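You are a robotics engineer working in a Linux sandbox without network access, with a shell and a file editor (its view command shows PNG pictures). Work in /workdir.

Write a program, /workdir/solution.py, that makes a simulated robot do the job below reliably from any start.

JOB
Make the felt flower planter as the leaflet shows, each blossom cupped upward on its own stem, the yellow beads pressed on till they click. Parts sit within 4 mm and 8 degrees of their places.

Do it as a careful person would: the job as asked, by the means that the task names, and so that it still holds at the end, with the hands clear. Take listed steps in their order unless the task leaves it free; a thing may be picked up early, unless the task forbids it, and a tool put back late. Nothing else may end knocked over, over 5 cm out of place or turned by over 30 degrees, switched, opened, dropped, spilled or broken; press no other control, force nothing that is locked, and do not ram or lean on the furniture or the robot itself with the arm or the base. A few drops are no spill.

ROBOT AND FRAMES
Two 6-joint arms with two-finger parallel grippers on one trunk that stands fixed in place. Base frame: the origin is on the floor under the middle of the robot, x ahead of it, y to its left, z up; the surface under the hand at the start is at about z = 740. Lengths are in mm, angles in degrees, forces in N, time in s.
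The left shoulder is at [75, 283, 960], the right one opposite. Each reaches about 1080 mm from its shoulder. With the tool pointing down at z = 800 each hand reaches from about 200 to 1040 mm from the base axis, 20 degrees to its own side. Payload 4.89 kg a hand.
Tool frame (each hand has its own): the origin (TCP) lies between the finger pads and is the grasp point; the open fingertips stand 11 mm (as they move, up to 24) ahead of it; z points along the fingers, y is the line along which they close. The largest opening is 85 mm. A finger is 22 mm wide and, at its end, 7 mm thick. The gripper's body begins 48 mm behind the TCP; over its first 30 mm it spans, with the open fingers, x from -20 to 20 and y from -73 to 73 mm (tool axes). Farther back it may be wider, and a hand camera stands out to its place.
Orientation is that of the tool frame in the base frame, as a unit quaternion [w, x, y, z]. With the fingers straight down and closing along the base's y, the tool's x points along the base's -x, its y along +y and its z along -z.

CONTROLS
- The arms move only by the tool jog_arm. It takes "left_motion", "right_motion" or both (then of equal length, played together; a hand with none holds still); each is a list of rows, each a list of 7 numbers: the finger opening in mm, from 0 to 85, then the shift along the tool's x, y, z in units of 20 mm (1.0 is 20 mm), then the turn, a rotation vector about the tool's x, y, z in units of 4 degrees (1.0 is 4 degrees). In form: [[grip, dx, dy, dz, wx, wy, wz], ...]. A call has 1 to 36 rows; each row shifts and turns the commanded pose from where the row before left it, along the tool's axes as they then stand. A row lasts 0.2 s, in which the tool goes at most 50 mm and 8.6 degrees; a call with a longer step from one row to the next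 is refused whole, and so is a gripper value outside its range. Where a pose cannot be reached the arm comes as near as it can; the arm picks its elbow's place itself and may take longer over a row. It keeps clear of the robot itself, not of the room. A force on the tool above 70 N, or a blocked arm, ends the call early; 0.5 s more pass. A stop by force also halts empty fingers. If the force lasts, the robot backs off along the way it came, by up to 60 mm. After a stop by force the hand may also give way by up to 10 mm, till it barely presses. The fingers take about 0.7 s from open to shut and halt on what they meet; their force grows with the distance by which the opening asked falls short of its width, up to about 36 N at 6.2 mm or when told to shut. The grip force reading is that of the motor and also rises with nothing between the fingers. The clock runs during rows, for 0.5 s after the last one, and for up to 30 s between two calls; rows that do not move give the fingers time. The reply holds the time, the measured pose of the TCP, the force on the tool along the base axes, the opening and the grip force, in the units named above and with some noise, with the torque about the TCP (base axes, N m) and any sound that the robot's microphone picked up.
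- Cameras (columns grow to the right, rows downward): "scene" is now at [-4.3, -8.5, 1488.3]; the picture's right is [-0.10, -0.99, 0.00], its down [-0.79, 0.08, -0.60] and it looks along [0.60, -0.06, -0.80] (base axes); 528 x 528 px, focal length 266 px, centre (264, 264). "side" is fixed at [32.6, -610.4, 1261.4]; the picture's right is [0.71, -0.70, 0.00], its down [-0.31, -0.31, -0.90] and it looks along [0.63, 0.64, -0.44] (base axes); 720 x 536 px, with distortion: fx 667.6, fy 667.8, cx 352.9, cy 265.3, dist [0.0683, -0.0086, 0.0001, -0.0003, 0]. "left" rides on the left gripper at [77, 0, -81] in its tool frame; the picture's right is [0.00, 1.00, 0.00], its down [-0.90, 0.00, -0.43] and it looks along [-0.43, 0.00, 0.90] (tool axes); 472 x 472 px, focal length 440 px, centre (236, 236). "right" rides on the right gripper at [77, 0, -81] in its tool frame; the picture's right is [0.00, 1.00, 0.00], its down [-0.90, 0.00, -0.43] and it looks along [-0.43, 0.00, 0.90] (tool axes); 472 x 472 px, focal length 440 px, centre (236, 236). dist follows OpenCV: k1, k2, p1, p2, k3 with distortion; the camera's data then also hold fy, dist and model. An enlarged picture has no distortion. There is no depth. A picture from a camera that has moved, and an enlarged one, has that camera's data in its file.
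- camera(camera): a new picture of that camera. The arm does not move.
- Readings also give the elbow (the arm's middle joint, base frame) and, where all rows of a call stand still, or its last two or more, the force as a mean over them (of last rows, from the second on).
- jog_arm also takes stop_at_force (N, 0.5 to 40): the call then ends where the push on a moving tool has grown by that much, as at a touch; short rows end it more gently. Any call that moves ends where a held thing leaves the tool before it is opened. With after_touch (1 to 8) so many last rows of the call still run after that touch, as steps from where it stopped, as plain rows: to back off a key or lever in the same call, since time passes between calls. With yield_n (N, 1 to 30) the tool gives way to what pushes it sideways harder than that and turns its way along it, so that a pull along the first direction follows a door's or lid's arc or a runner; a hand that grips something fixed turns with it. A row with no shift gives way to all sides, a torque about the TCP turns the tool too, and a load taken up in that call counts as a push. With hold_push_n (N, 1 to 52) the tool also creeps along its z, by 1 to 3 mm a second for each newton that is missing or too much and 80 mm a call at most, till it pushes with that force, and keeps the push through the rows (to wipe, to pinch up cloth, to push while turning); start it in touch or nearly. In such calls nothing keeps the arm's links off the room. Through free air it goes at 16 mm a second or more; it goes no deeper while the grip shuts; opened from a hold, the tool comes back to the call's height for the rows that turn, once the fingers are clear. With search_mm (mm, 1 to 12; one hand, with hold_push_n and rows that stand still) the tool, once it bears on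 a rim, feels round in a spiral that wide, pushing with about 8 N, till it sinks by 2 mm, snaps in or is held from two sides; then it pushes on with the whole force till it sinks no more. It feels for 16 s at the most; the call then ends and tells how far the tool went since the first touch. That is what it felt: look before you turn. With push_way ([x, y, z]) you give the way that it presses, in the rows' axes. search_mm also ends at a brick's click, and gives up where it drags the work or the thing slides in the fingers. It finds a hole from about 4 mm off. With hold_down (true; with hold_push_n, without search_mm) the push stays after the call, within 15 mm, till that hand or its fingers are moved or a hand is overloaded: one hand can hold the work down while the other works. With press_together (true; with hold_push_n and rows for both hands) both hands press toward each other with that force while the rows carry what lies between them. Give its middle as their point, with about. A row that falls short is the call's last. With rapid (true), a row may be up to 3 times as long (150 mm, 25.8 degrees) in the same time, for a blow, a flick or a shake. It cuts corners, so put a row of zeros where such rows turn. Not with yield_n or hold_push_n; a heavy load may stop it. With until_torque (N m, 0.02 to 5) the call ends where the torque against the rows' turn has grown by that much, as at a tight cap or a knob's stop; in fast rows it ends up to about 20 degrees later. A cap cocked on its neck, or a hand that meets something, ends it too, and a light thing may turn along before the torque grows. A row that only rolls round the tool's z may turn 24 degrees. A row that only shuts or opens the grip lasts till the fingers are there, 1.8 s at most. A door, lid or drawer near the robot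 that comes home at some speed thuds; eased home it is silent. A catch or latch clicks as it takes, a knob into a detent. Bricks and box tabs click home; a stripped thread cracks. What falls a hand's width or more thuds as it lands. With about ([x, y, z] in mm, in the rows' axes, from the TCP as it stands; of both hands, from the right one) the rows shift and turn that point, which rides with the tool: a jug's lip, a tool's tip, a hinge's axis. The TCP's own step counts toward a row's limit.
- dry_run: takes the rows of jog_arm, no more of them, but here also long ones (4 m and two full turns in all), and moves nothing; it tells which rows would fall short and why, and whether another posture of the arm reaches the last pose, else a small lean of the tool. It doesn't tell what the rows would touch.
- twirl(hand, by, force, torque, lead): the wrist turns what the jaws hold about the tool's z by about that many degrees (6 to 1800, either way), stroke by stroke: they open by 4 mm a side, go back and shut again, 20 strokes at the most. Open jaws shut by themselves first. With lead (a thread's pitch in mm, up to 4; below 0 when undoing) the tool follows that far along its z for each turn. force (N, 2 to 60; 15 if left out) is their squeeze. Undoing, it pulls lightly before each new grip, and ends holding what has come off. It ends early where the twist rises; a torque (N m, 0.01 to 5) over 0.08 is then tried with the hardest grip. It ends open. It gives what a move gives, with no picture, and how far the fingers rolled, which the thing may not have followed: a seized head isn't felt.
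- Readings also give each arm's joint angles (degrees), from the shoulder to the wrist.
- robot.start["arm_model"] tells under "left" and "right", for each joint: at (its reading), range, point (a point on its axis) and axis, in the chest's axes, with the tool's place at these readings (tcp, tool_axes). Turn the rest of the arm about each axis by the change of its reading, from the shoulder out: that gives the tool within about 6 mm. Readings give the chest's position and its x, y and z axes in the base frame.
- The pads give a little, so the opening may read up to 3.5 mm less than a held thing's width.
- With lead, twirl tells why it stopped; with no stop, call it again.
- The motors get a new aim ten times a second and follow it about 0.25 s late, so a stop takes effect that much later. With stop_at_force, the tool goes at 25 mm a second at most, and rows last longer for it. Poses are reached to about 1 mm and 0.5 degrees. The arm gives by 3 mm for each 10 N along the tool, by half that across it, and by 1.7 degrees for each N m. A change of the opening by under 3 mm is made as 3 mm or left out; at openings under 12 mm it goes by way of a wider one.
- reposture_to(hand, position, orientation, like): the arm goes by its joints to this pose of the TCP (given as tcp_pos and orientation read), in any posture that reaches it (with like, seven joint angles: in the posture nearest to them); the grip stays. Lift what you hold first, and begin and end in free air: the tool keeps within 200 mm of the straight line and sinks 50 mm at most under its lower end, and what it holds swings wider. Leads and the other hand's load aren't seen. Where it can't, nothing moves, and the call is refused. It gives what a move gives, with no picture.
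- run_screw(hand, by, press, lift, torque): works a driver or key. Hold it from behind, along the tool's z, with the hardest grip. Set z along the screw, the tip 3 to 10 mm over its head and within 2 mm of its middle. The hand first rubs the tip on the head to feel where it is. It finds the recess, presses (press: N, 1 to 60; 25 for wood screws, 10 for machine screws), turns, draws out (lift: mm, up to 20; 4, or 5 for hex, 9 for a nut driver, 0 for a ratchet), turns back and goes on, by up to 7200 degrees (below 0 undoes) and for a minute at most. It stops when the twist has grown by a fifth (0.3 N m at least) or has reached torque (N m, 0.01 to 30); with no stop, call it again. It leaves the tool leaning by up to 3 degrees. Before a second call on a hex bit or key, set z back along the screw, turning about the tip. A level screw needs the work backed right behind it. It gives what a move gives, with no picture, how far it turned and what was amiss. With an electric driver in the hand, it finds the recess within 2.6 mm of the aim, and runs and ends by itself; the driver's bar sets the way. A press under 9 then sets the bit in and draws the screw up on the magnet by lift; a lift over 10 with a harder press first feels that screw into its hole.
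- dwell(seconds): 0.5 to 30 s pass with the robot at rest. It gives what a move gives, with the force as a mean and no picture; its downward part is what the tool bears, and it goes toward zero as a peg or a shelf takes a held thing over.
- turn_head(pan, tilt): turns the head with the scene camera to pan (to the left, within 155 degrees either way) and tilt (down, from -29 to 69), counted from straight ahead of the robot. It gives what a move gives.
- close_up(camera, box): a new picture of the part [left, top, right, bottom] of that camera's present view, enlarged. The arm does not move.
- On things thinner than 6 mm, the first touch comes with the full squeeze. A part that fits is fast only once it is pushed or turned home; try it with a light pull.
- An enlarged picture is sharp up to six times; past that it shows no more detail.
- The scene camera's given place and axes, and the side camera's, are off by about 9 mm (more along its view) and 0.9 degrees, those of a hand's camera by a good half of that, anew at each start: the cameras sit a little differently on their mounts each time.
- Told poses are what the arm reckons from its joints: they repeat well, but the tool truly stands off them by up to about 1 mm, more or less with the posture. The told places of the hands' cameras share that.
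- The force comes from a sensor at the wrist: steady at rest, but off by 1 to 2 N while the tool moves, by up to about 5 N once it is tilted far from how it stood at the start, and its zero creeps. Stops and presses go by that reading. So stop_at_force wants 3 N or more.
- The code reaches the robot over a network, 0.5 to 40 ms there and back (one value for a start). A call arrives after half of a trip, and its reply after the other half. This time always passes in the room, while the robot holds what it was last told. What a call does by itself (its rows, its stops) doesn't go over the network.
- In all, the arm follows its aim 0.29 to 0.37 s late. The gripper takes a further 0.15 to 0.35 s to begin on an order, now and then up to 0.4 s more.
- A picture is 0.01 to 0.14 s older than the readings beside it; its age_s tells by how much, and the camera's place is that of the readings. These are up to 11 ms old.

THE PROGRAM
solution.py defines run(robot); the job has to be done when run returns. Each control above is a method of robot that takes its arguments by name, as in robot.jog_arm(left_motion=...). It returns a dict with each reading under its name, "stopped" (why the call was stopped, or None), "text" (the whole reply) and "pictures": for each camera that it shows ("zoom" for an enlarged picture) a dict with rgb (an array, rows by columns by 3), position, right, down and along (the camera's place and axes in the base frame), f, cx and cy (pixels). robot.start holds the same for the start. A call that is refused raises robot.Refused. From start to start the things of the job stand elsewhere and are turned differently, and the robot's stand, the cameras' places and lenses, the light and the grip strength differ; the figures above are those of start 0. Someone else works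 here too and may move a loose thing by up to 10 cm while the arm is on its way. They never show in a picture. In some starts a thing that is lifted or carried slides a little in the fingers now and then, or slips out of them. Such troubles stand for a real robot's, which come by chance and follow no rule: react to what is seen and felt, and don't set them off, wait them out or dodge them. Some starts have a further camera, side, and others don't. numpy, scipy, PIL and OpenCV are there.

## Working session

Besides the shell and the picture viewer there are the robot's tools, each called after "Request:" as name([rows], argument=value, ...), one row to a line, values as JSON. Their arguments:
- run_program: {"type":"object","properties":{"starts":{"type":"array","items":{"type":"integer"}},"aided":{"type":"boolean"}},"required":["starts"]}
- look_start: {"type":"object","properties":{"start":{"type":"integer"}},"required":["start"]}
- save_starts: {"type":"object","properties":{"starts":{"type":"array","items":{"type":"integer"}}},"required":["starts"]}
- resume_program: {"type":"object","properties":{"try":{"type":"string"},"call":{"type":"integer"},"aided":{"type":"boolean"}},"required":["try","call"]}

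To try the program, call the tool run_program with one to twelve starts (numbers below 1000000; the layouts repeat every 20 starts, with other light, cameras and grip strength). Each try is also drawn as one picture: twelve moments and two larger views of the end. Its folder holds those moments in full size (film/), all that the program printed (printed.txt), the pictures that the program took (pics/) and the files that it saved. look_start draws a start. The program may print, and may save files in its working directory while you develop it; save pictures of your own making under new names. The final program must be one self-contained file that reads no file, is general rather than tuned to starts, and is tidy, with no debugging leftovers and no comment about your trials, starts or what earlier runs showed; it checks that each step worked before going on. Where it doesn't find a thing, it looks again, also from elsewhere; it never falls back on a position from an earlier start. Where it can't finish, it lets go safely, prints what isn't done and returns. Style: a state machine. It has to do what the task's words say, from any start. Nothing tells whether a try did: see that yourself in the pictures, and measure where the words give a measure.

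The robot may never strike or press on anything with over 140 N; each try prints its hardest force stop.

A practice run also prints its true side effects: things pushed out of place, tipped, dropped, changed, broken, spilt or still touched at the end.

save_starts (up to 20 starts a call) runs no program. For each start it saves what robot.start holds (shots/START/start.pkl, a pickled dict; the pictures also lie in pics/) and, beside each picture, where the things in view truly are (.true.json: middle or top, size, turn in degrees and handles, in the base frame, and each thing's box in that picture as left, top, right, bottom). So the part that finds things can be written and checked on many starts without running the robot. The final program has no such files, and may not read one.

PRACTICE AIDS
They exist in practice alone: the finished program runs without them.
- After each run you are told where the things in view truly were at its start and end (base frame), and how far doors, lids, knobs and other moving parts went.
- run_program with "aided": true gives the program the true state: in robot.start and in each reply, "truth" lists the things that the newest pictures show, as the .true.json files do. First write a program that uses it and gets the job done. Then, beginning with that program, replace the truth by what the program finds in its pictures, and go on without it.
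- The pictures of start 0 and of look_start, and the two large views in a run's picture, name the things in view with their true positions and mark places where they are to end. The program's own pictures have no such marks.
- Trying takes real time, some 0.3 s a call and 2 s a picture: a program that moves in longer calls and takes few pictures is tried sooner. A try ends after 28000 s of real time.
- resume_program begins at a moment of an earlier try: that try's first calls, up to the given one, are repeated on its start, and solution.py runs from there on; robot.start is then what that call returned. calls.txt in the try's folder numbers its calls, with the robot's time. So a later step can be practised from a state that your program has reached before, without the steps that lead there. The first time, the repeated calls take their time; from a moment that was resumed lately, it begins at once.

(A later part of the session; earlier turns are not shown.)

Request:
run_program(starts=[21,24,25,29,31,32,33,34,35,36,37,38])

```text
start 21: the program ran to its end; ended at 668 s after 406 calls; force stops 0; side effects: none; picture: runs/019_start21/film.png
truly, at the start (base frame, mm): short stem middle [740.0, 210.0, 802.0], turned -90.0 degrees; felt leaf middle [740.0, -10.0, 786.0], turned -90.0 degrees; large purple blossom middle [570.0, 191.0, 764.0], turned -90.0 degrees; small white blossom middle [640.0, -379.0, 764.0], turned -90.0 degrees; long stem middle [740.0, 162.0, 819.0], turned -90.0 degrees; felt leaf middle [740.0, -70.0, 786.0], turned -90.0 degrees; large pink blossom middle [658.0, 191.0, 764.0], turned -90.0 degrees; small purple blossom middle [565.0, -301.0, 764.0], turned -90.0 degrees; short stem middle [740.0, 66.0,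 802.0], turned -90.0 degrees; felt leaf middle [740.0, -130.0, 786.0], turned -90.0 degrees; large blue blossom middle [570.0, 103.0, 764.0], turned -90.0 degrees; small pink blossom middle [640.0, -301.0, 764.0], turned -90.0 degrees; long stem middle [740.0, 114.0, 819.0], turned -90.0 degrees; felt leaf middle [740.0, -190.0, 786.0], turned -90.0 degrees; large white blossom middle [658.0, 103.0, 764.0], turned -90.0 degrees; small blue blossom middle [565.0, -379.0, 764.0], turned -90.0 degrees
truly, at the end (base frame, mm): short stem middle [623.0, 5.0, 816.0], turned -90.0 degrees; felt leaf middle [583.0, 5.0, 804.0], turned -90.0 degrees; large purple blossom middle [623.0, 3.0, 858.0], turned -90.0 degrees; small white blossom middle [623.0, 4.0, 861.0], turned -90.0 degrees; long stem middle [623.0, -65.0, 833.0], turned -90.0 degrees; felt leaf middle [583.0, -65.0, 804.0], turned -90.0 degrees; large pink blossom middle [623.0, -67.0, 893.0], turned -90.0 degrees; small purple blossom middle [623.0, -66.0, 896.0], turned -90.0 degrees; short stem middle [623.0, -135.0, 816.0], turned -90.0 degrees; felt leaf middle [583.0, -135.0, 804.0], turned -90.0 degrees; large blue blossom middle [623.0, -137.0, 858.0], turned -90.0 degrees; small pink blossom middle [623.0, -136.0, 861.0], turned -90.0 degrees; long stem middle [623.0, -205.0, 833.0], turned -90.0 degrees; felt leaf middle [583.0, -205.0, 804.0], turned -90.0 degrees; large white blossom middle [623.0, -206.0, 893.0], turned -90.0 degrees; small blue blossom middle [623.0, -206.0, 896.0], turned -91.0 degrees
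The planter is finished.

start 24: the program ran to its end; ended at 681 s after 453 calls; force stops 0; side effects: none; picture: runs/019_start24/film.png
truly, at the start (base frame, mm): short stem middle [740.0, 260.0, 802.0], turned -90.0 degrees; felt leaf middle [740.0, 40.0, 786.0], turned -90.0 degrees; large purple blossom middle [570.0, 241.0, 764.0], turned -90.0 degrees; small white blossom middle [640.0, -329.0, 764.0], turned -90.0 degrees; long stem middle [740.0, 212.0, 819.0], turned -90.0 degrees; felt leaf middle [740.0, -20.0, 786.0], turned -90.0 degrees; large pink blossom middle [658.0, 241.0, 764.0], turned -90.0 degrees; small purple blossom middle [565.0, -251.0, 764.0], turned -90.0 degrees; short stem middle [740.0, 116.0, 802.0], turned -90.0 degrees; felt leaf middle [740.0, -80.0, 786.0], turned -90.0 degrees; large blue blossom middle [570.0, 153.0, 764.0], turned -90.0 degrees; small pink blossom middle [640.0, -251.0, 764.0], turned -90.0 degrees; long stem middle [740.0, 164.0, 819.0], turned -90.0 degrees; felt leaf middle [740.0, -140.0, 786.0], turned -90.0 degrees; large white blossom middle [658.0, 153.0, 764.0], turned -90.0 degrees; small blue blossom middle [565.0, -329.0, 764.0], turned -90.0 degrees
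truly, at the end (base frame, mm): short stem middle [623.0, 55.0, 816.0], turned 163.0 degrees; felt leaf middle [583.0, 55.0, 804.0], turned -90.0 degrees; large purple blossom middle [623.0, 53.0, 858.0], turned -90.0 degrees; small white blossom middle [623.0, 54.0, 861.0], turned -93.0 degrees; long stem middle [623.0, -15.0, 833.0], turned -90.0 degrees; felt leaf middle [583.0, -15.0, 804.0], turned -90.0 degrees; large pink blossom middle [623.0, -17.0, 893.0], turned -90.0 degrees; small purple blossom middle [623.0, -16.0, 896.0], turned -91.0 degrees; short stem middle [623.0, -85.0, 816.0], turned -90.0 degrees; felt leaf middle [583.0, -85.0, 804.0], turned -90.0 degrees; large blue blossom middle [623.0, -86.0, 858.0], turned -90.0 degrees; small pink blossom middle [623.0, -86.0, 861.0], turned -90.0 degrees; long stem middle [623.0, -155.0, 833.0], turned -90.0 degrees; felt leaf middle [583.0, -155.0, 804.0], turned -91.0 degrees; large white blossom middle [623.0, -157.0, 893.0], turned -90.0 degrees; small blue blossom middle [623.0, -156.0, 896.0], turned -90.0 degrees
short stem of flower 1: it stopped 21 mm short
short stem of flower 1: it stopped 21 mm short
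short stem of flower 1: it stopped 21 mm short
short stem of flower 1: it stopped 21 mm short
short stem of flower 1: it stopped 21 mm short
short stem of flower 1: it stopped 20 mm short
short stem of flower 1: it stopped 22 mm short
The planter is finished.

start 25: the program ran to its end; ended at 630 s after 394 calls; force stops 0; side effects: none; picture: runs/019_start25/film.png
truly, at the start (base frame, mm): short stem middle [690.0, 160.0, 802.0], turned -90.0 degrees; felt leaf middle [690.0, -60.0, 786.0], turned -90.0 degrees; large purple blossom middle [520.0, 141.0, 764.0], turned -90.0 degrees; small white blossom middle [590.0, -429.0, 764.0], turned -90.0 degrees; long stem middle [690.0, 112.0, 819.0], turned -90.0 degrees; felt leaf middle [690.0, -120.0, 786.0], turned -90.0 degrees; large pink blossom middle [608.0, 141.0, 764.0], turned -90.0 degrees; small purple blossom middle [515.0, -351.0, 764.0], turned -90.0 degrees; short stem middle [690.0, 16.0, 802.0], turned -90.0 degrees; felt leaf middle [690.0, -180.0, 786.0], turned -90.0 degrees; large blue blossom middle [520.0, 53.0, 764.0], turned -90.0 degrees; small pink blossom middle [590.0, -351.0, 764.0], turned -90.0 degrees; long stem middle [690.0, 64.0, 819.0], turned -90.0 degrees; felt leaf middle [690.0, -240.0, 786.0], turned -90.0 degrees; large white blossom middle [608.0, 53.0, 764.0], turned -90.0 degrees; small blue blossom middle [515.0, -429.0, 764.0], turned -90.0 degrees
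truly, at the end (base frame, mm): short stem middle [573.0, -45.0, 816.0], turned -90.0 degrees; felt leaf middle [533.0, -45.0, 804.0], turned -90.0 degrees; large purple blossom middle [573.0, -46.0, 858.0], turned -90.0 degrees; small white blossom middle [573.0, -46.0, 861.0], turned -90.0 degrees; long stem middle [573.0, -115.0, 833.0], turned -90.0 degrees; felt leaf middle [533.0, -115.0, 804.0], turned -90.0 degrees; large pink blossom middle [574.0, -117.0, 893.0], turned -90.0 degrees; small purple blossom middle [573.0, -116.0, 896.0], turned -89.0 degrees; short stem middle [573.0, -185.0, 816.0], turned -90.0 degrees; felt leaf middle [533.0, -185.0, 804.0], turned -90.0 degrees; large blue blossom middle [573.0, -186.0, 858.0], turned -90.0 degrees; small pink blossom middle [573.0, -186.0, 861.0], turned -90.0 degrees; long stem middle [573.0, -255.0, 833.0], turned -90.0 degrees; felt leaf middle [533.0, -255.0, 804.0], turned -90.0 degrees; large white blossom middle [573.0, -256.0, 893.0], turned -90.0 degrees; small blue blossom middle [573.0, -256.0, 896.0], turned -90.0 degrees
The planter is finished.

start 29: the program ran to its end; ended at 652 s after 420 calls; force stops 0; side effects: none; picture: runs/019_start29/film.png
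truly, at the start (base frame, mm): short stem middle [790.0, 310.0, 802.0], turned -90.0 degrees; felt leaf middle [790.0, 90.0, 786.0], turned -90.0 degrees; large purple blossom middle [620.0, 291.0, 764.0], turned -90.0 degrees; small white blossom middle [690.0, -279.0, 764.0], turned -90.0 degrees; long stem middle [790.0, 262.0, 819.0], turned -90.0 degrees; felt leaf middle [790.0, 30.0, 786.0], turned -90.0 degrees; large pink blossom middle [708.0, 291.0, 764.0], turned -90.0 degrees; small purple blossom middle [615.0, -201.0, 764.0], turned -90.0 degrees; short stem middle [790.0, 166.0, 802.0], turned -90.0 degrees; felt leaf middle [790.0, -30.0, 786.0], turned -90.0 degrees; large blue blossom middle [620.0, 203.0, 764.0], turned -90.0 degrees; small pink blossom middle [690.0, -201.0, 764.0], turned -90.0 degrees; long stem middle [790.0, 214.0, 819.0], turned -90.0 degrees; felt leaf middle [790.0, -90.0, 786.0], turned -90.0 degrees; large white blossom middle [708.0, 203.0, 764.0], turned -90.0 degrees; small blue blossom middle [615.0, -279.0, 764.0], turned -90.0 degrees
truly, at the end (base frame, mm): short stem middle [673.0, 105.0, 816.0], turned -90.0 degrees; felt leaf middle [633.0, 105.0, 804.0], turned -90.0 degrees; large purple blossom middle [673.0, 103.0, 858.0], turned -90.0 degrees; small white blossom middle [673.0, 104.0, 861.0], turned -90.0 degrees; long stem middle [673.0, 35.0, 833.0], turned -90.0 degrees; felt leaf middle [633.0, 35.0, 804.0], turned -90.0 degrees; large pink blossom middle [673.0, 33.0, 893.0], turned -90.0 degrees; small purple blossom middle [673.0, 33.0, 896.0], turned -90.0 degrees; short stem middle [673.0, -35.0, 816.0], turned -90.0 degrees; felt leaf middle [633.0, -35.0, 804.0], turned -90.0 degrees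; large blue blossom middle [673.0, -37.0, 858.0], turned -90.0 degrees; small pink blossom middle [673.0, -36.0, 861.0], turned -89.0 degrees; long stem middle [673.0, -105.0, 833.0], turned -90.0 degrees; felt leaf middle [633.0, -105.0, 804.0], turned -89.0 degrees; large white blossom middle [673.0, -107.0, 893.0], turned -90.0 degrees; small blue blossom middle [673.0, -107.0, 896.0], turned -90.0 degrees
The planter is finished.

start 31: the program ran to its end; ended at 725 s after 437 calls; force stops 0; side effects: none; picture: runs/019_start31/film.png
truly, at the start (base frame, mm): short stem middle [790.0, 160.0, 802.0], turned -90.0 degrees; felt leaf middle [790.0, -60.0, 786.0], turned -90.0 degrees; large purple blossom middle [620.0, 141.0, 764.0], turned -90.0 degrees; small white blossom middle [690.0, -429.0, 764.0], turned -90.0 degrees; long stem middle [790.0, 112.0, 819.0], turned -90.0 degrees; felt leaf middle [790.0, -120.0, 786.0], turned -90.0 degrees; large pink blossom middle [708.0, 141.0, 764.0], turned -90.0 degrees; small purple blossom middle [615.0, -351.0, 764.0], turned -90.0 degrees; short stem middle [790.0, 16.0, 802.0], turned -90.0 degrees; felt leaf middle [790.0, -180.0, 786.0], turned -90.0 degrees; large blue blossom middle [620.0, 53.0, 764.0], turned -90.0 degrees; small pink blossom middle [690.0, -351.0, 764.0], turned -90.0 degrees; long stem middle [790.0, 64.0, 819.0], turned -90.0 degrees; felt leaf middle [790.0, -240.0, 786.0], turned -90.0 degrees; large white blossom middle [708.0, 53.0, 764.0], turned -90.0 degrees; small blue blossom middle [615.0, -429.0, 764.0], turned -90.0 degrees
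truly, at the end (base frame, mm): short stem middle [673.0, -45.0, 816.0], turned -90.0 degrees; felt leaf middle [633.0, -45.0, 804.0], turned -89.0 degrees; large purple blossom middle [673.0, -47.0, 858.0], turned -90.0 degrees; small white blossom middle [673.0, -46.0, 861.0], turned -90.0 degrees; long stem middle [673.0, -115.0, 833.0], turned -90.0 degrees; felt leaf middle [633.0, -115.0, 804.0], turned -90.0 degrees; large pink blossom middle [673.0, -117.0, 893.0], turned -90.0 degrees; small purple blossom middle [673.0, -116.0, 896.0], turned -90.0 degrees; short stem middle [673.0, -185.0, 816.0], turned -90.0 degrees; felt leaf middle [633.0, -185.0, 804.0], turned -90.0 degrees; large blue blossom middle [673.0, -187.0, 858.0], turned -90.0 degrees; small pink blossom middle [673.0, -186.0, 861.0], turned -90.0 degrees; long stem middle [673.0, -255.0, 833.0], turned -90.0 degrees; felt leaf middle [633.0, -255.0, 804.0], turned -90.0 degrees; large white blossom middle [673.0, -257.0, 893.0], turned -90.0 degrees; small blue blossom middle [673.0, -256.0, 896.0], turned -90.0 degrees
The planter is finished.

start 32: the program ran to its end; ended at 628 s after 403 calls; force stops 0; side effects: none; picture: runs/019_start32/film.png
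truly, at the start (base frame, mm): short stem middle [790.0, 260.0, 802.0], turned -90.0 degrees; felt leaf middle [790.0, 40.0, 786.0], turned -90.0 degrees; large purple blossom middle [620.0, 241.0, 764.0], turned -90.0 degrees; small white blossom middle [690.0, -329.0, 764.0], turned -90.0 degrees; long stem middle [790.0, 212.0, 819.0], turned -90.0 degrees; felt leaf middle [790.0, -20.0, 786.0], turned -90.0 degrees; large pink blossom middle [708.0, 241.0, 764.0], turned -90.0 degrees; small purple blossom middle [615.0, -251.0, 764.0], turned -90.0 degrees; short stem middle [790.0, 116.0, 802.0], turned -90.0 degrees; felt leaf middle [790.0, -80.0, 786.0], turned -90.0 degrees; large blue blossom middle [620.0, 153.0, 764.0], turned -90.0 degrees; small pink blossom middle [690.0, -251.0, 764.0], turned -90.0 degrees; long stem middle [790.0, 164.0, 819.0], turned -90.0 degrees; felt leaf middle [790.0, -140.0, 786.0], turned -90.0 degrees; large white blossom middle [708.0, 153.0, 764.0], turned -90.0 degrees; small blue blossom middle [615.0, -329.0, 764.0], turned -90.0 degrees
truly, at the end (base frame, mm): short stem middle [673.0, 55.0, 816.0], turned -101.0 degrees; felt leaf middle [633.0, 55.0, 804.0], turned -90.0 degrees; large purple blossom middle [673.0, 54.0, 858.0], turned -90.0 degrees; small white blossom middle [673.0, 54.0, 861.0], turned -88.0 degrees; long stem middle [673.0, -15.0, 833.0], turned -90.0 degrees; felt leaf middle [633.0, -15.0, 804.0], turned -90.0 degrees; large pink blossom middle [673.0, -17.0, 893.0], turned -90.0 degrees; small purple blossom middle [673.0, -16.0, 896.0], turned -89.0 degrees; short stem middle [673.0, -85.0, 816.0], turned -90.0 degrees; felt leaf middle [633.0, -85.0, 804.0], turned -90.0 degrees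; large blue blossom middle [673.0, -87.0, 858.0], turned -90.0 degrees; small pink blossom middle [673.0, -86.0, 861.0], turned -91.0 degrees; long stem middle [673.0, -155.0, 833.0], turned -90.0 degrees; felt leaf middle [633.0, -155.0, 804.0], turned -90.0 degrees; large white blossom middle [673.0, -157.0, 893.0], turned -90.0 degrees; small blue blossom middle [673.0, -156.0, 896.0], turned -88.0 degrees
bead of flower 2: it stopped 6 mm short
The planter is finished.

start 33: the program ran to its end; ended at 610 s after 390 calls; force stops 0; side effects: none; picture: runs/019_start33/film.png
truly, at the start (base frame, mm): short stem middle [740.0, 210.0, 802.0], turned -90.0 degrees; felt leaf middle [740.0, -10.0, 786.0], turned -90.0 degrees; large purple blossom middle [570.0, 191.0, 764.0], turned -90.0 degrees; small white blossom middle [640.0, -379.0, 764.0], turned -90.0 degrees; long stem middle [740.0, 162.0, 819.0], turned -90.0 degrees; felt leaf middle [740.0, -70.0, 786.0], turned -90.0 degrees; large pink blossom middle [658.0, 191.0, 764.0], turned -90.0 degrees; small purple blossom middle [565.0, -301.0, 764.0], turned -90.0 degrees; short stem middle [740.0, 66.0, 802.0], turned -90.0 degrees; felt leaf middle [740.0, -130.0, 786.0], turned -90.0 degrees; large blue blossom middle [570.0, 103.0, 764.0], turned -90.0 degrees; small pink blossom middle [640.0, -301.0, 764.0], turned -90.0 degrees; long stem middle [740.0, 114.0, 819.0], turned -90.0 degrees; felt leaf middle [740.0, -190.0, 786.0], turned -90.0 degrees; large white blossom middle [658.0, 103.0, 764.0], turned -90.0 degrees; small blue blossom middle [565.0, -379.0, 764.0], turned -90.0 degrees
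truly, at the end (base frame, mm): short stem middle [623.0, 5.0, 816.0], turned -90.0 degrees; felt leaf middle [583.0, 5.0, 804.0], turned -89.0 degrees; large purple blossom middle [623.0, 3.0, 858.0], turned -90.0 degrees; small white blossom middle [623.0, 4.0, 861.0], turned -90.0 degrees; long stem middle [623.0, -65.0, 833.0], turned -90.0 degrees; felt leaf middle [583.0, -65.0, 804.0], turned -89.0 degrees; large pink blossom middle [623.0, -67.0, 893.0], turned -90.0 degrees; small purple blossom middle [623.0, -66.0, 896.0], turned -89.0 degrees; short stem middle [623.0, -135.0, 816.0], turned -90.0 degrees; felt leaf middle [583.0, -135.0, 804.0], turned -89.0 degrees; large blue blossom middle [623.0, -137.0, 858.0], turned -90.0 degrees; small pink blossom middle [623.0, -136.0, 861.0], turned -90.0 degrees; long stem middle [623.0, -205.0, 833.0], turned -90.0 degrees; felt leaf middle [583.0, -205.0, 804.0], turned -91.0 degrees; large white blossom middle [623.0, -207.0, 893.0], turned -90.0 degrees; small blue blossom middle [623.0, -206.0, 896.0], turned -91.0 degrees
The planter is finished.

start 34: the program ran to its end; ended at 613 s after 393 calls; force stops 0; side effects: none; picture: runs/019_start34/film.png
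truly, at the start (base frame, mm): short stem middle [790.0, 360.0, 802.0], turned -90.0 degrees; felt leaf middle [790.0, 140.0, 786.0], turned -90.0 degrees; large purple blossom middle [620.0, 341.0, 764.0], turned -90.0 degrees; small white blossom middle [690.0, -229.0, 764.0], turned -90.0 degrees; long stem middle [790.0, 312.0, 819.0], turned -90.0 degrees; felt leaf middle [790.0, 80.0, 786.0], turned -90.0 degrees; large pink blossom middle [708.0, 341.0, 764.0], turned -90.0 degrees; small purple blossom middle [615.0, -151.0, 764.0], turned -90.0 degrees; short stem middle [790.0, 216.0, 802.0], turned -90.0 degrees; felt leaf middle [790.0, 20.0, 786.0], turned -90.0 degrees; large blue blossom middle [620.0, 253.0, 764.0], turned -90.0 degrees; small pink blossom middle [690.0, -151.0, 764.0], turned -90.0 degrees; long stem middle [790.0, 264.0, 819.0], turned -90.0 degrees; felt leaf middle [790.0, -40.0, 786.0], turned -90.0 degrees; large white blossom middle [708.0, 253.0, 764.0], turned -90.0 degrees; small blue blossom middle [615.0, -229.0, 764.0], turned -90.0 degrees
truly, at the end (base frame, mm): short stem middle [673.0, 155.0, 816.0], turned -90.0 degrees; felt leaf middle [633.0, 155.0, 804.0], turned -90.0 degrees; large purple blossom middle [673.0, 153.0, 858.0], turned -90.0 degrees; small white blossom middle [673.0, 154.0, 861.0], turned -90.0 degrees; long stem middle [673.0, 85.0, 833.0], turned -90.0 degrees; felt leaf middle [633.0, 85.0, 804.0], turned -90.0 degrees; large pink blossom middle [673.0, 83.0, 893.0], turned -90.0 degrees; small purple blossom middle [673.0, 84.0, 896.0], turned -90.0 degrees; short stem middle [673.0, 15.0, 816.0], turned -90.0 degrees; felt leaf middle [633.0, 15.0, 804.0], turned -89.0 degrees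; large blue blossom middle [673.0, 13.0, 858.0], turned -90.0 degrees; small pink blossom middle [673.0, 14.0, 861.0], turned -90.0 degrees; long stem middle [673.0, -55.0, 833.0], turned -90.0 degrees; felt leaf middle [633.0, -55.0, 804.0], turned -90.0 degrees; large white blossom middle [673.0, -57.0, 893.0], turned -90.0 degrees; small blue blossom middle [673.0, -56.0, 896.0], turned -90.0 degrees
The planter is finished.

start 35: the program ran to its end; ended at 626 s after 383 calls; force stops 0; side effects: none; picture: runs/019_start35/film.png
truly, at the start (base frame, mm): short stem middle [790.0, 310.0, 802.0], turned -90.0 degrees; felt leaf middle [790.0, 90.0, 786.0], turned -90.0 degrees; large purple blossom middle [620.0, 291.0, 764.0], turned -90.0 degrees; small white blossom middle [690.0, -279.0, 764.0], turned -90.0 degrees; long stem middle [790.0, 262.0, 819.0], turned -90.0 degrees; felt leaf middle [790.0, 30.0, 786.0], turned -90.0 degrees; large pink blossom middle [708.0, 292.0, 764.0], turned -90.0 degrees; small purple blossom middle [615.0, -201.0, 764.0], turned -90.0 degrees; short stem middle [790.0, 166.0, 802.0], turned -90.0 degrees; felt leaf middle [790.0, -30.0, 786.0], turned -90.0 degrees; large blue blossom middle [620.0, 203.0, 764.0], turned -90.0 degrees; small pink blossom middle [690.0, -201.0, 764.0], turned -90.0 degrees; long stem middle [790.0, 214.0, 819.0], turned -90.0 degrees; felt leaf middle [790.0, -90.0, 786.0], turned -90.0 degrees; large white blossom middle [708.0, 204.0, 764.0], turned -90.0 degrees; small blue blossom middle [615.0, -279.0, 764.0], turned -90.0 degrees
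truly, at the end (base frame, mm): short stem middle [673.0, 105.0, 816.0], turned -90.0 degrees; felt leaf middle [633.0, 105.0, 804.0], turned -90.0 degrees; large purple blossom middle [673.0, 103.0, 858.0], turned -90.0 degrees; small white blossom middle [673.0, 104.0, 861.0], turned -91.0 degrees; long stem middle [673.0, 35.0, 833.0], turned -90.0 degrees; felt leaf middle [633.0, 35.0, 804.0], turned -89.0 degrees; large pink blossom middle [673.0, 33.0, 893.0], turned -90.0 degrees; small purple blossom middle [673.0, 34.0, 896.0], turned -91.0 degrees; short stem middle [673.0, -35.0, 816.0], turned -90.0 degrees; felt leaf middle [633.0, -35.0, 804.0], turned -89.0 degrees; large blue blossom middle [673.0, -37.0, 858.0], turned -90.0 degrees; small pink blossom middle [673.0, -36.0, 861.0], turned -90.0 degrees; long stem middle [673.0, -105.0, 833.0], turned -91.0 degrees; felt leaf middle [633.0, -105.0, 804.0], turned -90.0 degrees; large white blossom middle [673.0, -107.0, 893.0], turned -90.0 degrees; small blue blossom middle [672.0, -106.0, 896.0], turned -89.0 degrees
The planter is finished.

start 36: the program ran to its end; ended at 189 s after 155 calls; force stops 0; side effects: planter bead3 is still touched; picture: runs/019_start36/film.png
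truly, at the start (base frame, mm): short stem middle [690.0, 160.0, 802.0], turned -90.0 degrees; felt leaf middle [690.0, -60.0, 786.0], turned -90.0 degrees; large purple blossom middle [520.0, 141.0, 764.0], turned -90.0 degrees; small white blossom middle [590.0, -429.0, 764.0], turned -90.0 degrees; long stem middle [690.0, 112.0, 819.0], turned -90.0 degrees; felt leaf middle [690.0, -120.0, 786.0], turned -90.0 degrees; large pink blossom middle [608.0, 141.0, 764.0], turned -90.0 degrees; small purple blossom middle [515.0, -351.0, 764.0], turned -90.0 degrees; short stem middle [690.0, 16.0, 802.0], turned -90.0 degrees; felt leaf middle [690.0, -180.0, 786.0], turned -90.0 degrees; large blue blossom middle [520.0, 53.0, 764.0], turned -90.0 degrees; small pink blossom middle [590.0, -351.0, 764.0], turned -90.0 degrees; long stem middle [690.0, 64.0, 819.0], turned -90.0 degrees; felt leaf middle [690.0, -240.0, 786.0], turned -90.0 degrees; large white blossom middle [608.0, 53.0, 764.0], turned -90.0 degrees; small blue blossom middle [515.0, -429.0, 764.0], turned -90.0 degrees
truly, at the end (base frame, mm): short stem middle [690.0, 160.0, 802.0], turned -90.0 degrees; felt leaf middle [533.0, -45.0, 804.0], turned -91.0 degrees; large purple blossom middle [520.0, 141.0, 764.0], turned -90.0 degrees; small white blossom middle [590.0, -429.0, 764.0], turned -90.0 degrees; long stem middle [690.0, 112.0, 819.0], turned -90.0 degrees; felt leaf middle [533.0, -115.0, 804.0], turned -90.0 degrees; large pink blossom middle [608.0, 141.0, 764.0], turned -90.0 degrees; small purple blossom middle [515.0, -351.0, 764.0], turned -90.0 degrees; short stem middle [690.0, 16.0, 802.0], turned -90.0 degrees; felt leaf middle [533.0, -185.0, 804.0], turned -90.0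 degrees; large blue blossom middle [520.0, 53.0, 764.0], turned -90.0 degrees; small pink blossom middle [590.0, -351.0, 764.0], turned -90.0 degrees; long stem middle [690.0, 64.0, 819.0], turned -90.0 degrees; felt leaf middle [533.0, -255.0, 804.0], turned -90.0 degrees; large white blossom middle [608.0, 53.0, 764.0], turned -90.0 degrees; small blue blossom middle [515.0, -429.0, 764.0], turned -90.0 degrees
bead of flower 1: the right arm fell short of its aim
bead of flower 1: the right arm fell short of its aim
bead of flower 1: the right arm fell short of its aim
bead of flower 1: the right arm fell short of its aim
bead of flower 1: the right arm fell short of its aim
bead of flower 1: the right arm fell short of its aim
bead of flower 1: the right arm fell short of its aim
bead of flower 1: the right arm fell short of its aim
bead of flower 1: the right arm fell short of its aim
bead of flower 1: the right arm fell short of its aim
bead of flower 1: the right arm fell short of its aim
bead of flower 1: the right arm fell short of its aim
bead of flower 1: the right arm fell short of its aim
bead of flower 1: the right arm fell short of its aim
Not done: short stem of flower 1, short stem of flower 3, long stem of flower 2, long stem of flower 4, large purple blossom of flower 1, large blue blossom of flower 3, large pink blossom of flower 2, large white blossom of flower 4, small white blossom of flower 1, small pink blossom of flower 3, small purple blossom of flower 2, small blue blossom of flower 4, bead of flower 1, bead of flower 3, bead of flower 2, bead of flower 4

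start 37: the program ran to its end; ended at 601 s after 405 calls; force stops 0; side effects: none; picture: runs/019_start37/film.png
truly, at the start (base frame, mm): short stem middle [690.0, 260.0, 802.0], turned -90.0 degrees; felt leaf middle [690.0, 40.0, 786.0], turned -90.0 degrees; large purple blossom middle [520.0, 241.0, 764.0], turned -90.0 degrees; small white blossom middle [590.0, -329.0, 764.0], turned -90.0 degrees; long stem middle [690.0, 212.0, 819.0], turned -90.0 degrees; felt leaf middle [690.0, -20.0, 786.0], turned -90.0 degrees; large pink blossom middle [608.0, 241.0, 764.0], turned -90.0 degrees; small purple blossom middle [515.0, -251.0, 764.0], turned -90.0 degrees; short stem middle [690.0, 116.0, 802.0], turned -90.0 degrees; felt leaf middle [690.0, -80.0, 786.0], turned -90.0 degrees; large blue blossom middle [520.0, 153.0, 764.0], turned -90.0 degrees; small pink blossom middle [590.0, -251.0, 764.0], turned -90.0 degrees; long stem middle [690.0, 164.0, 819.0], turned -90.0 degrees; felt leaf middle [690.0, -140.0, 786.0], turned -90.0 degrees; large white blossom middle [608.0, 153.0, 764.0], turned -90.0 degrees; small blue blossom middle [515.0, -329.0, 764.0], turned -90.0 degrees
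truly, at the end (base frame, mm): short stem middle [573.0, 55.0, 816.0], turned -90.0 degrees; felt leaf middle [533.0, 55.0, 804.0], turned -90.0 degrees; large purple blossom middle [573.0, 53.0, 858.0], turned -90.0 degrees; small white blossom middle [573.0, 53.0, 861.0], turned -90.0 degrees; long stem middle [573.0, -15.0, 833.0], turned -99.0 degrees; felt leaf middle [533.0, -15.0, 804.0], turned -90.0 degrees; large pink blossom middle [573.0, -17.0, 893.0], turned -90.0 degrees; small purple blossom middle [573.0, -16.0, 896.0], turned -89.0 degrees; short stem middle [573.0, -85.0, 816.0], turned -90.0 degrees; felt leaf middle [533.0, -85.0, 804.0], turned -89.0 degrees; large blue blossom middle [573.0, -87.0, 858.0], turned -90.0 degrees; small pink blossom middle [573.0, -87.0, 861.0], turned -90.0 degrees; long stem middle [573.0, -155.0, 833.0], turned -90.0 degrees; felt leaf middle [533.0, -155.0, 804.0], turned -90.0 degrees; large white blossom middle [573.0, -157.0, 893.0], turned -90.0 degrees; small blue blossom middle [573.0, -156.0, 896.0], turned -89.0 degrees
short stem of flower 1: it stopped 20 mm short
bead of flower 1: the fingers closed to 8.7 mm
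bead of flower 1: it is not where it was
The planter is finished.

start 38: the program ran to its end; ended at 818 s after 500 calls; force stops 0; side effects: none; picture: runs/019_start38/film.png
truly, at the start (base frame, mm): short stem middle [740.0, 160.0, 802.0], turned -90.0 degrees; felt leaf middle [740.0, -60.0, 786.0], turned -90.0 degrees; large purple blossom middle [570.0, 141.0, 764.0], turned -90.0 degrees; small white blossom middle [640.0, -429.0, 764.0], turned -90.0 degrees; long stem middle [740.0, 112.0, 819.0], turned -90.0 degrees; felt leaf middle [740.0, -120.0, 786.0], turned -90.0 degrees; large pink blossom middle [658.0, 141.0, 764.0], turned -90.0 degrees; small purple blossom middle [565.0, -351.0, 764.0], turned -90.0 degrees; short stem middle [740.0, 16.0, 802.0], turned -90.0 degrees; felt leaf middle [740.0, -180.0, 786.0], turned -90.0 degrees; large blue blossom middle [570.0, 53.0, 764.0], turned -90.0 degrees; small pink blossom middle [640.0, -351.0, 764.0], turned -90.0 degrees; long stem middle [740.0, 64.0, 819.0], turned -90.0 degrees; felt leaf middle [740.0, -240.0, 786.0], turned -90.0 degrees; large white blossom middle [658.0, 53.0, 764.0], turned -90.0 degrees; small blue blossom middle [565.0, -429.0, 764.0], turned -90.0 degrees
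truly, at the end (base frame, mm): short stem middle [623.0, -45.0, 816.0], turned -90.0 degrees; felt leaf middle [583.0, -45.0, 804.0], turned -90.0 degrees; large purple blossom middle [623.0, -47.0, 858.0], turned -90.0 degrees; small white blossom middle [623.0, -47.0, 861.0], turned -89.0 degrees; long stem middle [623.0, -115.0, 833.0], turned -90.0 degrees; felt leaf middle [583.0, -115.0, 804.0], turned -90.0 degrees; large pink blossom middle [623.0, -117.0, 893.0], turned -90.0 degrees; small purple blossom middle [623.0, -116.0, 896.0], turned -90.0 degrees; short stem middle [623.0, -185.0, 816.0], turned -90.0 degrees; felt leaf middle [583.0, -185.0, 804.0], turned -90.0 degrees; large blue blossom middle [623.0, -187.0, 858.0], turned -88.0 degrees; small pink blossom middle [623.0, -184.0, 861.0], turned 58.0 degrees; long stem middle [623.0, -255.0, 833.0], turned -7.0 degrees; felt leaf middle [583.0, -255.0, 804.0], turned -90.0 degrees; large white blossom middle [623.0, -256.0, 893.0], turned -90.0 degrees; small blue blossom middle [623.0, -256.0, 896.0], turned -88.0 degrees
long stem of flower 4: it stopped 20 mm short
long stem of flower 4: it stopped 21 mm short
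long stem of flower 4: it stopped 21 mm short
long stem of flower 4: it stopped 21 mm short
long stem of flower 4: it stopped 21 mm short
long stem of flower 4: it stopped 21 mm short
long stem of flower 4: it stopped 22 mm short
small pink blossom of flower 3: the right arm was stopped: stopped in row 13 (right hand): the held thing left the tool; the commanded pose is now the measured one
The planter is finished.
```

```bash
cd /workdir; r=runs/019_start36; n=$(grep -n '!!!' $r/log.txt | head -1 | cut -d: -f1); sed -n "$((n-32)),$((n+14))p" $r/log.txt | cut -c1-230
```

```text
  126.4       r 10 {'stop_at_force': 4.0} [ 532.3 -254.4  830.8] yaw -89.7 tilt 0.5 open 2.3 gf 36.2 F [0.6, 0.9, 0.7] ["stopped in row 10 (right hand): the force on the tool changed by as much as was asked; the commanded pose now
  127.7       r 1  [ 532.3 -254.4  830.8] yaw -89.7 tilt 0.5 open 16.0 gf 0.0 F [0.5, 0.6, 0.6] 
  128.9       r 3  [ 532.1 -254.5  885.9] yaw -89.7 tilt 0.5 open 16.0 gf 0.2 F [0.6, 0.1, -0.4] 
  128.9 VERIFY leaf of flower 4 cpu 10
  128.9    fit 030_verify share 0.98 n 126 d [-0.54  0.13  0.07] rot [0.12 0.05 0.54] at [ 532.18 -254.73  817.52]
  128.9 CHOOSE leaf of flower 4 cpu 10
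  128.9 SEARCH bead of flower 1 cpu 10
  132.6       r 14  [ 575.8 -365.6 1028.8] yaw -0.1 tilt 9.8 open 85.1 gf 0.0 F [0.4, 0.1, -0.5] 
  132.6    examine bead of flower 1 [ 740.43 -414.75  739.95] area 167
  135.7       r 12  [ 706.4 -381.6  933.1] yaw -75.0 tilt 0.2 open 85.1 gf 0.1 F [-0.7, 0.0, 0.2] 
  135.7    -> True [ 734.68 -414.32  747.2 ] axis [0. 0. 1.]
  135.7    examine bead of flower 3 [ 734.16 -275.91  739.95] area 171
  137.6       r 5  [ 701.1 -261.6  932.5] yaw -74.9 tilt 0.3 open 85.1 gf 0.1 F [0.8, 0.2, 0.5] 
  137.6    -> True [ 723.75 -280.83  756.2 ] axis [0. 0. 1.]
  137.6    examine bead of flower 2 [ 482.55 -220.23  748.95] area 154
  139.9       r 7  [ 483.1 -213.5  940.8] yaw -74.9 tilt 0.3 open 85.1 gf 0.1 F [1.2, 0.2, -0.5] 
  139.9    -> True [ 482.86 -223.67  756.2 ] axis [0. 0. 1.]
  143.2       r 12  [ 575.9 -115.9 1028.1] yaw -0.3 tilt 10.1 open 85.1 gf 0.0 F [0.4, 0.0, -0.1] 
  143.2    examine bead of flower 4 [ 643.95 -160.55  748.95] area 161
  146.4       r 12  [ 622.5 -128.5  940.5] yaw -74.9 tilt 0.1 open 85.1 gf 0.1 F [0.7, 0.8, -0.2] 
  146.4    -> True [ 640.57 -160.2   756.21] axis [0. 0. 1.]
  146.4 CHOOSE bead of flower 1 cpu 12
  146.4 LOCATE bead of flower 1 cpu 12
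  146.4    plan bead of flower 1: right home False width 15.0 cost 9.0 pick yaw -0 tilt 28 put yaw 0 tilt 28 lean 0->0 foot 197.0
  154.6       r 14  [ 730.9 -414.6  823.7] yaw 0.1 tilt 28.0 open 26.8 gf 0.0 F [1.4, 0.3, -0.4] 
  154.6    fit 043_locate share 0.78 n 171 d [-0.04  0.12 -0.06] rot [0. 0. 0.] at [ 734.64 -414.2   747.14]
  154.6 PICK bead of flower 1 cpu 16
  158.0       r 13 {'stop_at_force': 4.0} [ 730.2 -414.5  769.4] yaw 0.1 tilt 28.0 open 26.8 gf 0.0 F [1.5, 0.0, -0.1] 
  160.0       r 1  [ 730.2 -414.6  769.4] yaw 0.1 tilt 28.0 open 14.8 gf 23.9 F [1.3, -0.1, -0.1] 
  161.1       r 2  [ 729.9 -414.6  788.7] yaw 0.1 tilt 28.0 open 14.8 gf 24.6 F [0.7, 0.4, -0.5] 
  161.1 SET_DOWN bead of flower 1 cpu 16
  164.2       r 16  [ 422.5 -311.7  833.4] yaw -0.0 tilt 28.0 open 14.8 gf 24.8 F [1.4, 0.1, -0.6] 
  164.2    !!! Trouble('the right arm fell short of its aim')
  164.2 RECOVER bead of flower 1 cpu 16
  165.3       r 2  [ 421.9 -311.6  853.9] yaw 0.1 tilt 27.9 open 14.8 gf 23.9 F [0.8, 0.5, -1.0] 
  165.3 SET_DOWN bead of flower 1 cpu 16
  166.2       r 3  [ 420.7 -311.6  836.2] yaw -0.0 tilt 28.0 open 14.8 gf 24.1 F [1.4, 0.8, -0.6] 
  166.2    !!! Trouble('the right arm fell short of its aim')
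  166.2 RECOVER bead of flower 1 cpu 16
  167.2       r 2  [ 420.6 -311.5  856.3] yaw 0.1 tilt 28.0 open 14.8 gf 24.1 F [0.8, 0.5, -0.9] 
  167.2 SET_DOWN bead of flower 1 cpu 16
  168.1       r 3  [ 419.8 -310.8  840. ] yaw -0.0 tilt 28.0 open 14.8 gf 24.3 F [1.0, 0.5, -0.1] 
  168.1    !!! Trouble('the right arm fell short of its aim')
  168.1 RECOVER bead of flower 1 cpu 16
  169.2       r 2  [ 419.  -310.8  859.8] yaw -0.0 tilt 27.9 open 14.8 gf 24.7 F [1.3, 0.1, -1.0] 
  169.2 SET_DOWN bead of flower 1 cpu 17
  170.1       r 3  [ 418.1 -311.   843.6] yaw -0.0 tilt 28.0 open 14.8 gf 24.6 F [1.6, 0.9, -0.4] 
```

```bash
cd /workdir; for s in 24 38 37; do r=runs/019_start$s; echo == $s; n=$(grep -n '!!!' $r/log.txt | head -1 | cut -d: -f1); sed -n "$((n-14)),$((n+$([ $s = 24 ] && echo 36 || echo 12)))p" $r/log.txt | cut -c1-150 | grep -v -E "RECOVER|INSERT|AIM"; done
```

```text
== 24
  181.6       l 1  [740.52 259.12 842.56] yaw -45.0 tilt 0.0 open 15.7 gf 19.9 F [0.1, -0.2, 0.6] 
  182.8       l 3  [740.22 259.02 872.96] yaw -45.0 tilt 0.0 open 15.7 gf 19.8 F [0.2, -0.2, -0.8] 
  186.7       l 16  [631.72  46.11 900.76] yaw -45.0 tilt 0.0 open 15.7 gf 19.1 F [0.0, -0.4, 0.3] 
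  186.7    fit 051_aim share 0.56 n 221 d [0.04 0.2  0.01] rot [-0.61 -0.11 -0.  ] at [631.85  46.59 860.51]
  186.7    fit 052_aim share 0.70 n 194 d [-0.62  0.2   0.01] rot [-0.74 -0.52  0.  ] at [633.77  44.74 860.59]
  186.7    fit 053_aim share 0.75 n 73 d [ 0.4  -0.69 -0.01] rot [0. 0. 0.] at [623.    54.24 783.82]
  188.1       l 1  [623.93  53.22 901.36] yaw -44.9 tilt 5.6 open 15.7 gf 20.0 F [0.4, 0.2, 0.1] 
  189.7       l 5 {'stop_at_force': 4.0} [624.33  53.52 881.66] yaw -44.9 tilt 5.6 open 15.7 gf 20.5 F [-0.1, -0.6, 1.0] 
  190.7       l 2  [624.33  53.52 881.66] yaw -44.9 tilt 5.6 open 15.7 gf 19.9 F [-0.3, -0.4, 0.8] 
  191.7       l 2  [623.23  52.12 881.86] yaw -44.9 tilt 5.6 open 15.7 gf 19.6 F [0.3, -0.1, 0.4] 
  192.7       l 2  [624.53  53.12 881.66] yaw -44.9 tilt 5.6 open 15.7 gf 20.3 F [-0.3, 0.1, 0.3] 
  194.3       l 14 {'stop_at_force': 4.0} [624.43  52.82 876.36] yaw -44.9 tilt 5.5 open 15.7 gf 19.7 F [0.2, -0.1, 1.0] ["stopped in row 5 (left hand
  194.3    !!! Trouble('it stopped 21 mm short')
  195.2       l 2  [624.23  52.92 896.26] yaw -44.9 tilt 5.6 open 15.7 gf 19.4 F [0.0, -0.2, -0.1] 
  196.7       l 4  [632.32  46.11 904.26] yaw -44.9 tilt 5.4 open 15.7 gf 20.0 F [-0.6, -0.1, 0.4] 
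  196.7    fit 055_aim share 0.73 n 267 d [ 0.15  0.12 -0.01] rot [ 0.72  2.12 -0.  ] at [630.49  47.45 864.06]
  196.7    fit 056_aim share 0.80 n 63 d [ 0.56 -0.3  -0.02] rot [0. 0. 0.] at [623.16  54.63 783.81]
  197.8       l 1  [623.83  54.12 904.46] yaw -45.0 tilt 3.2 open 15.7 gf 20.1 F [-0.2, -0.2, 0.6] 
  199.6       l 6 {'stop_at_force': 4.0} [623.63  54.62 881.56] yaw -45.0 tilt 3.2 open 15.7 gf 19.9 F [0.6, -0.3, 1.1] 
  201.2       l 13 {'stop_at_force': 4.0} [623.73  54.42 876.36] yaw -45.0 tilt 3.2 open 15.7 gf 19.5 F [0.2, -0.1, 1.1] ["stopped in row 5 (left hand
  201.2    !!! Trouble('it stopped 21 mm short')
  202.2       l 2  [623.43  54.32 896.76] yaw -44.9 tilt 3.7 open 15.7 gf 19.7 F [-0.3, -0.4, 0.2] 
  203.6       l 4  [631.42  45.11 907.06] yaw -44.9 tilt 3.4 open 15.7 gf 19.4 F [-0.1, 0.0, 0.1] 
  203.6    fit 058_aim share 0.67 n 269 d [-0.09 -0.01 -0.01] rot [-0.42 -0.41  0.  ] at [631.37  46.02 866.82]
  203.6    fit 059_aim share 0.81 n 61 d [ 0.57 -0.44 -0.02] rot [0. 0. 0.] at [623.18  54.49 783.81]
  204.6       l 1  [622.63  54.62 907.76] yaw -45.0 tilt 3.9 open 15.7 gf 19.6 F [0.0, -0.4, 0.9] 
  206.6       l 7 {'stop_at_force': 4.0} [622.43  54.92 880.86] yaw -45.0 tilt 4.0 open 15.7 gf 19.8 F [0.2, 0.0, 0.5] 
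  208.0       l 13 {'stop_at_force': 4.0} [622.33  54.72 876.36] yaw -45.0 tilt 4.0 open 15.7 gf 19.8 F [0.5, -0.1, 1.3] ["stopped in row 5 (left hand
  208.0    !!! Trouble('it stopped 21 mm short')
  209.0       l 2  [622.23  54.62 896.86] yaw -45.0 tilt 4.0 open 15.7 gf 20.4 F [0.1, 0.4, -0.2] 
  210.5       l 4  [631.62  45.41 910.36] yaw -45.0 tilt 4.0 open 15.7 gf 19.4 F [-0.2, 0.3, 0.4] 
  210.5    fit 061_aim share 0.68 n 265 d [-0.02  0.04 -0.01] rot [ 0.14 -0.15  0.  ] at [631.08  46.22 870.13]
  210.5    fit 062_aim share 0.86 n 60 d [ 0.64 -0.6  -0.02] rot [0. 0. 0.] at [623.25  54.33 783.81]
  211.6       l 1  [624.93  52.32 910.36] yaw -45.0 tilt 4.0 open 15.7 gf 20.1 F [0.4, -0.3, 0.4] 
  213.8       l 8 {'stop_at_force': 4.0} [623.93  52.02 881.66] yaw -45.0 tilt 4.0 open 15.7 gf 19.4 F [0.4, 0.1, 0.6] 
  214.8       l 2  [624.83  53.32 881.66] yaw -45.0 tilt 4.0 open 15.7 gf 19.9 F [0.1, -0.4, 0.8] 
  216.3       l 14 {'stop_at_force': 4.0} [624.73  53.02 876.26] yaw -45.0 tilt 4.0 open 15.7 gf 19.7 F [-0.3, -0.5, 1.0] ["stopped in row 5 (left han
  216.3    !!! Trouble('it stopped 21 mm short')
  217.3       l 2  [624.63  53.22 895.76] yaw -45.0 tilt 4.0 open 15.7 gf 19.8 F [0.0, -0.5, -0.2] 
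== 38
  273.8       r 13 {'stop_at_force': 4.0} [739.5  64.2 877.8] yaw -0.0 tilt 0.3 open 27.5 gf 0.0 F [0.5, -0.6, -0.2] 
  275.8       r 1  [739.4  64.2 878. ] yaw 0.0 tilt 0.4 open 15.7 gf 17.0 F [0.6, -0.3, -0.1] 
  277.1       r 3  [739.2  64.1 908.2] yaw 0.0 tilt 0.3 open 15.7 gf 17.6 F [0.5, -0.6, -0.3] 
  280.3       r 12  [ 635.2 -255.   936.8] yaw 0.0 tilt 0.2 open 15.7 gf 17.4 F [1.1, 0.4, -0.2] 
  280.3    fit 066_aim share 0.52 n 164 d [-0.19  0.25  0.  ] rot [ 0.16  0.14 -0.  ] at [ 635.11 -255.    878.72]
  280.3    fit 067_aim share 0.50 n 134 d [-0.07  0.29 -0.  ] rot [ 0.44 -0.84 -0.  ] at [ 639.05 -255.15  878.9 ]
  280.3    fit 068_aim share 0.43 n 168 d [-0.87  0.21  0.  ] rot [ 0.11 -3.76  0.  ] at [ 635.03 -255.01  878.74]
  280.3    fit 069_aim share 0.64 n 115 d [0.08 0.25 0.  ] rot [ 0.55  0.57 -0.  ] at [ 641.32 -255.26  879.21]
  280.3    fit 070_aim share 0.70 n 74 d [ 0.06  0.19 -0.01] rot [0. 0. 0.] at [ 622.34 -255.05  783.91]
  282.1       r 2  [ 625.6 -255.5  936.3] yaw 0.1 tilt 9.0 open 15.7 gf 17.6 F [0.6, -0.1, -0.3] 
  284.0       r 6 {'stop_at_force': 4.0} [ 625.8 -255.1  916.9] yaw 0.1 tilt 9.0 open 15.7 gf 17.6 F [0.6, 0.0, -0.7] 
  285.7       r 14 {'stop_at_force': 4.0} [ 626.1 -255.4  910.9] yaw 0.1 tilt 9.0 open 15.7 gf 16.9 F [0.7, 0.1, 0.3] ["stopped in row 6 (right hand):
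  285.7    !!! Trouble('it stopped 20 mm short')
  286.8       r 2  [ 625.6 -255.6  931.1] yaw 0.1 tilt 9.0 open 15.7 gf 16.8 F [0.8, 0.5, -0.6] 
  288.4       r 4  [ 637.5 -255.4  939.2] yaw 0.1 tilt 9.0 open 15.7 gf 17.4 F [0.5, 0.1, -0.4] 
  288.4    fit 072_aim share 0.51 n 164 d [-0.43  0.46  0.  ] rot [-0.21  0.79  0.  ] at [ 634.25 -254.59  881.31]
  288.4    fit 073_aim share 0.58 n 138 d [-0.25  0.58  0.  ] rot [-0.08  0.59 -0.  ] at [ 637.61 -254.56  881.43]
  288.4    fit 074_aim share 0.80 n 194 d [0.4  0.03 0.  ] rot [-0.38  3.1  -0.  ] at [ 628.48 -254.92  881.84]
  288.4    fit 075_aim share 0.84 n 49 d [ 0.49  0.2  -0.  ] rot [0. 0. 0.] at [ 622.77 -255.04  783.92]
  290.1       r 2  [ 623.4 -254.5  939.9] yaw -0.0 tilt 1.0 open 15.7 gf 16.8 F [0.3, 0.3, -1.1] 
  292.0       r 6 {'stop_at_force': 4.0} [ 623.5 -254.4  916.7] yaw -0.0 tilt 1.2 open 15.7 gf 17.5 F [0.8, 0.1, -0.7] 
  293.1       r 2  [ 624.5 -254.9  916.7] yaw -0.0 tilt 1.0 open 15.7 gf 17.1 F [0.5, 0.1, -0.4] 
== 37
  176.7    fit 049_locate share 0.69 n 216 d [ 2.35 -0.24  0.01] rot [ 0.26 -0.3   0.  ] at [691.76 259.37 808.67]
  176.7 PICK short stem of flower 1 cpu 20
  180.7       l 12 {'stop_at_force': 4.0} [692.22 258.81 840.48] yaw 44.9 tilt 0.1 open 28.5 gf 0.1 F [0.0, 0.5, 1.1] 
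  182.7       l 1  [692.32 258.71 840.48] yaw 44.9 tilt 0.1 open 15.6 gf 22.4 F [-0.1, 0.4, 1.1] 
  183.9       l 3  [692.12 258.72 871.18] yaw 44.9 tilt 0.1 open 15.6 gf 22.5 F [0.0, 0.4, 0.2] 
  187.8       l 16  [581.31  63.11 898.68] yaw 44.9 tilt 0.1 open 15.6 gf 22.7 F [-0.5, 0.0, 0.8] 
  187.8    fit 050_aim share 0.72 n 229 d [0.38 0.12 0.01] rot [-0.33  0.08  0.  ] at [580.98  62.87 858.84]
  187.8    fit 051_aim share 0.67 n 73 d [ 0.76 -0.23 -0.01] rot [0. 0. 0.] at [573.4   54.71 782.15]
  188.9       l 1  [573.36  55.46 898.78] yaw 44.9 tilt 0.5 open 15.6 gf 23.3 F [-0.1, 0.4, 0.4] 
  190.6       l 5 {'stop_at_force': 4.0} [573.56  55.36 880.18] yaw 44.9 tilt 0.5 open 15.6 gf 23.1 F [-0.7, 0.2, 0.9] 
  191.6       l 2  [573.55  54.36 880.18] yaw 44.9 tilt 0.5 open 15.6 gf 22.5 F [-0.4, 0.1, 0.8] 
  193.3       l 14 {'stop_at_force': 4.0} [573.65  54.36 873.28] yaw 44.9 tilt 0.5 open 15.6 gf 22.5 F [-0.2, 0.2, 0.3] ["stopped in row 6 (left hand)
  193.3    !!! Trouble('it stopped 20 mm short')
  194.3       l 2  [573.45  54.36 892.98] yaw 44.9 tilt 0.5 open 15.6 gf 23.0 F [-0.7, 0.1, 0.5] 
  195.8       l 4  [581.22  63.41 902.08] yaw 44.9 tilt 0.6 open 15.6 gf 22.9 F [-0.4, 0.0, 0.4] 
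  195.8    fit 053_aim share 0.77 n 284 d [-0.03  0.02  0.05] rot [-0.17  0.11  0.  ] at [580.87  62.9  862.2 ]
  195.8    fit 054_aim share 0.66 n 58 d [ 0.8  -0.09 -0.01] rot [0. 0. 0.] at [573.44  54.85 782.14]
  196.9       l 1  [573.86  55.76 902.18] yaw 44.9 tilt 0.7 open 15.6 gf 22.5 F [-0.2, 0.2, 0.6] 
  198.7       l 6 {'stop_at_force': 4.0} [573.56  55.16 879.88] yaw 44.9 tilt 0.7 open 15.6 gf 22.3 F [-0.1, 0.3, 0.9] 
  202.1       l 14 {'stop_at_force': 4.0} [573.96  55.26 854.68] yaw 44.9 tilt 0.7 open 15.6 gf 22.3 F [-0.8, 0.6, 3.9] 
  203.7       l 1  [574.06  55.26 853.28] yaw 44.9 tilt 0.7 open 23.1 gf 0.1 F [-0.2, 0.2, 0.9] 
  204.9       l 3  [574.36  55.16 908.18] yaw 44.9 tilt 0.7 open 23.1 gf 0.0 F [-0.2, 0.2, 0.4] 
```

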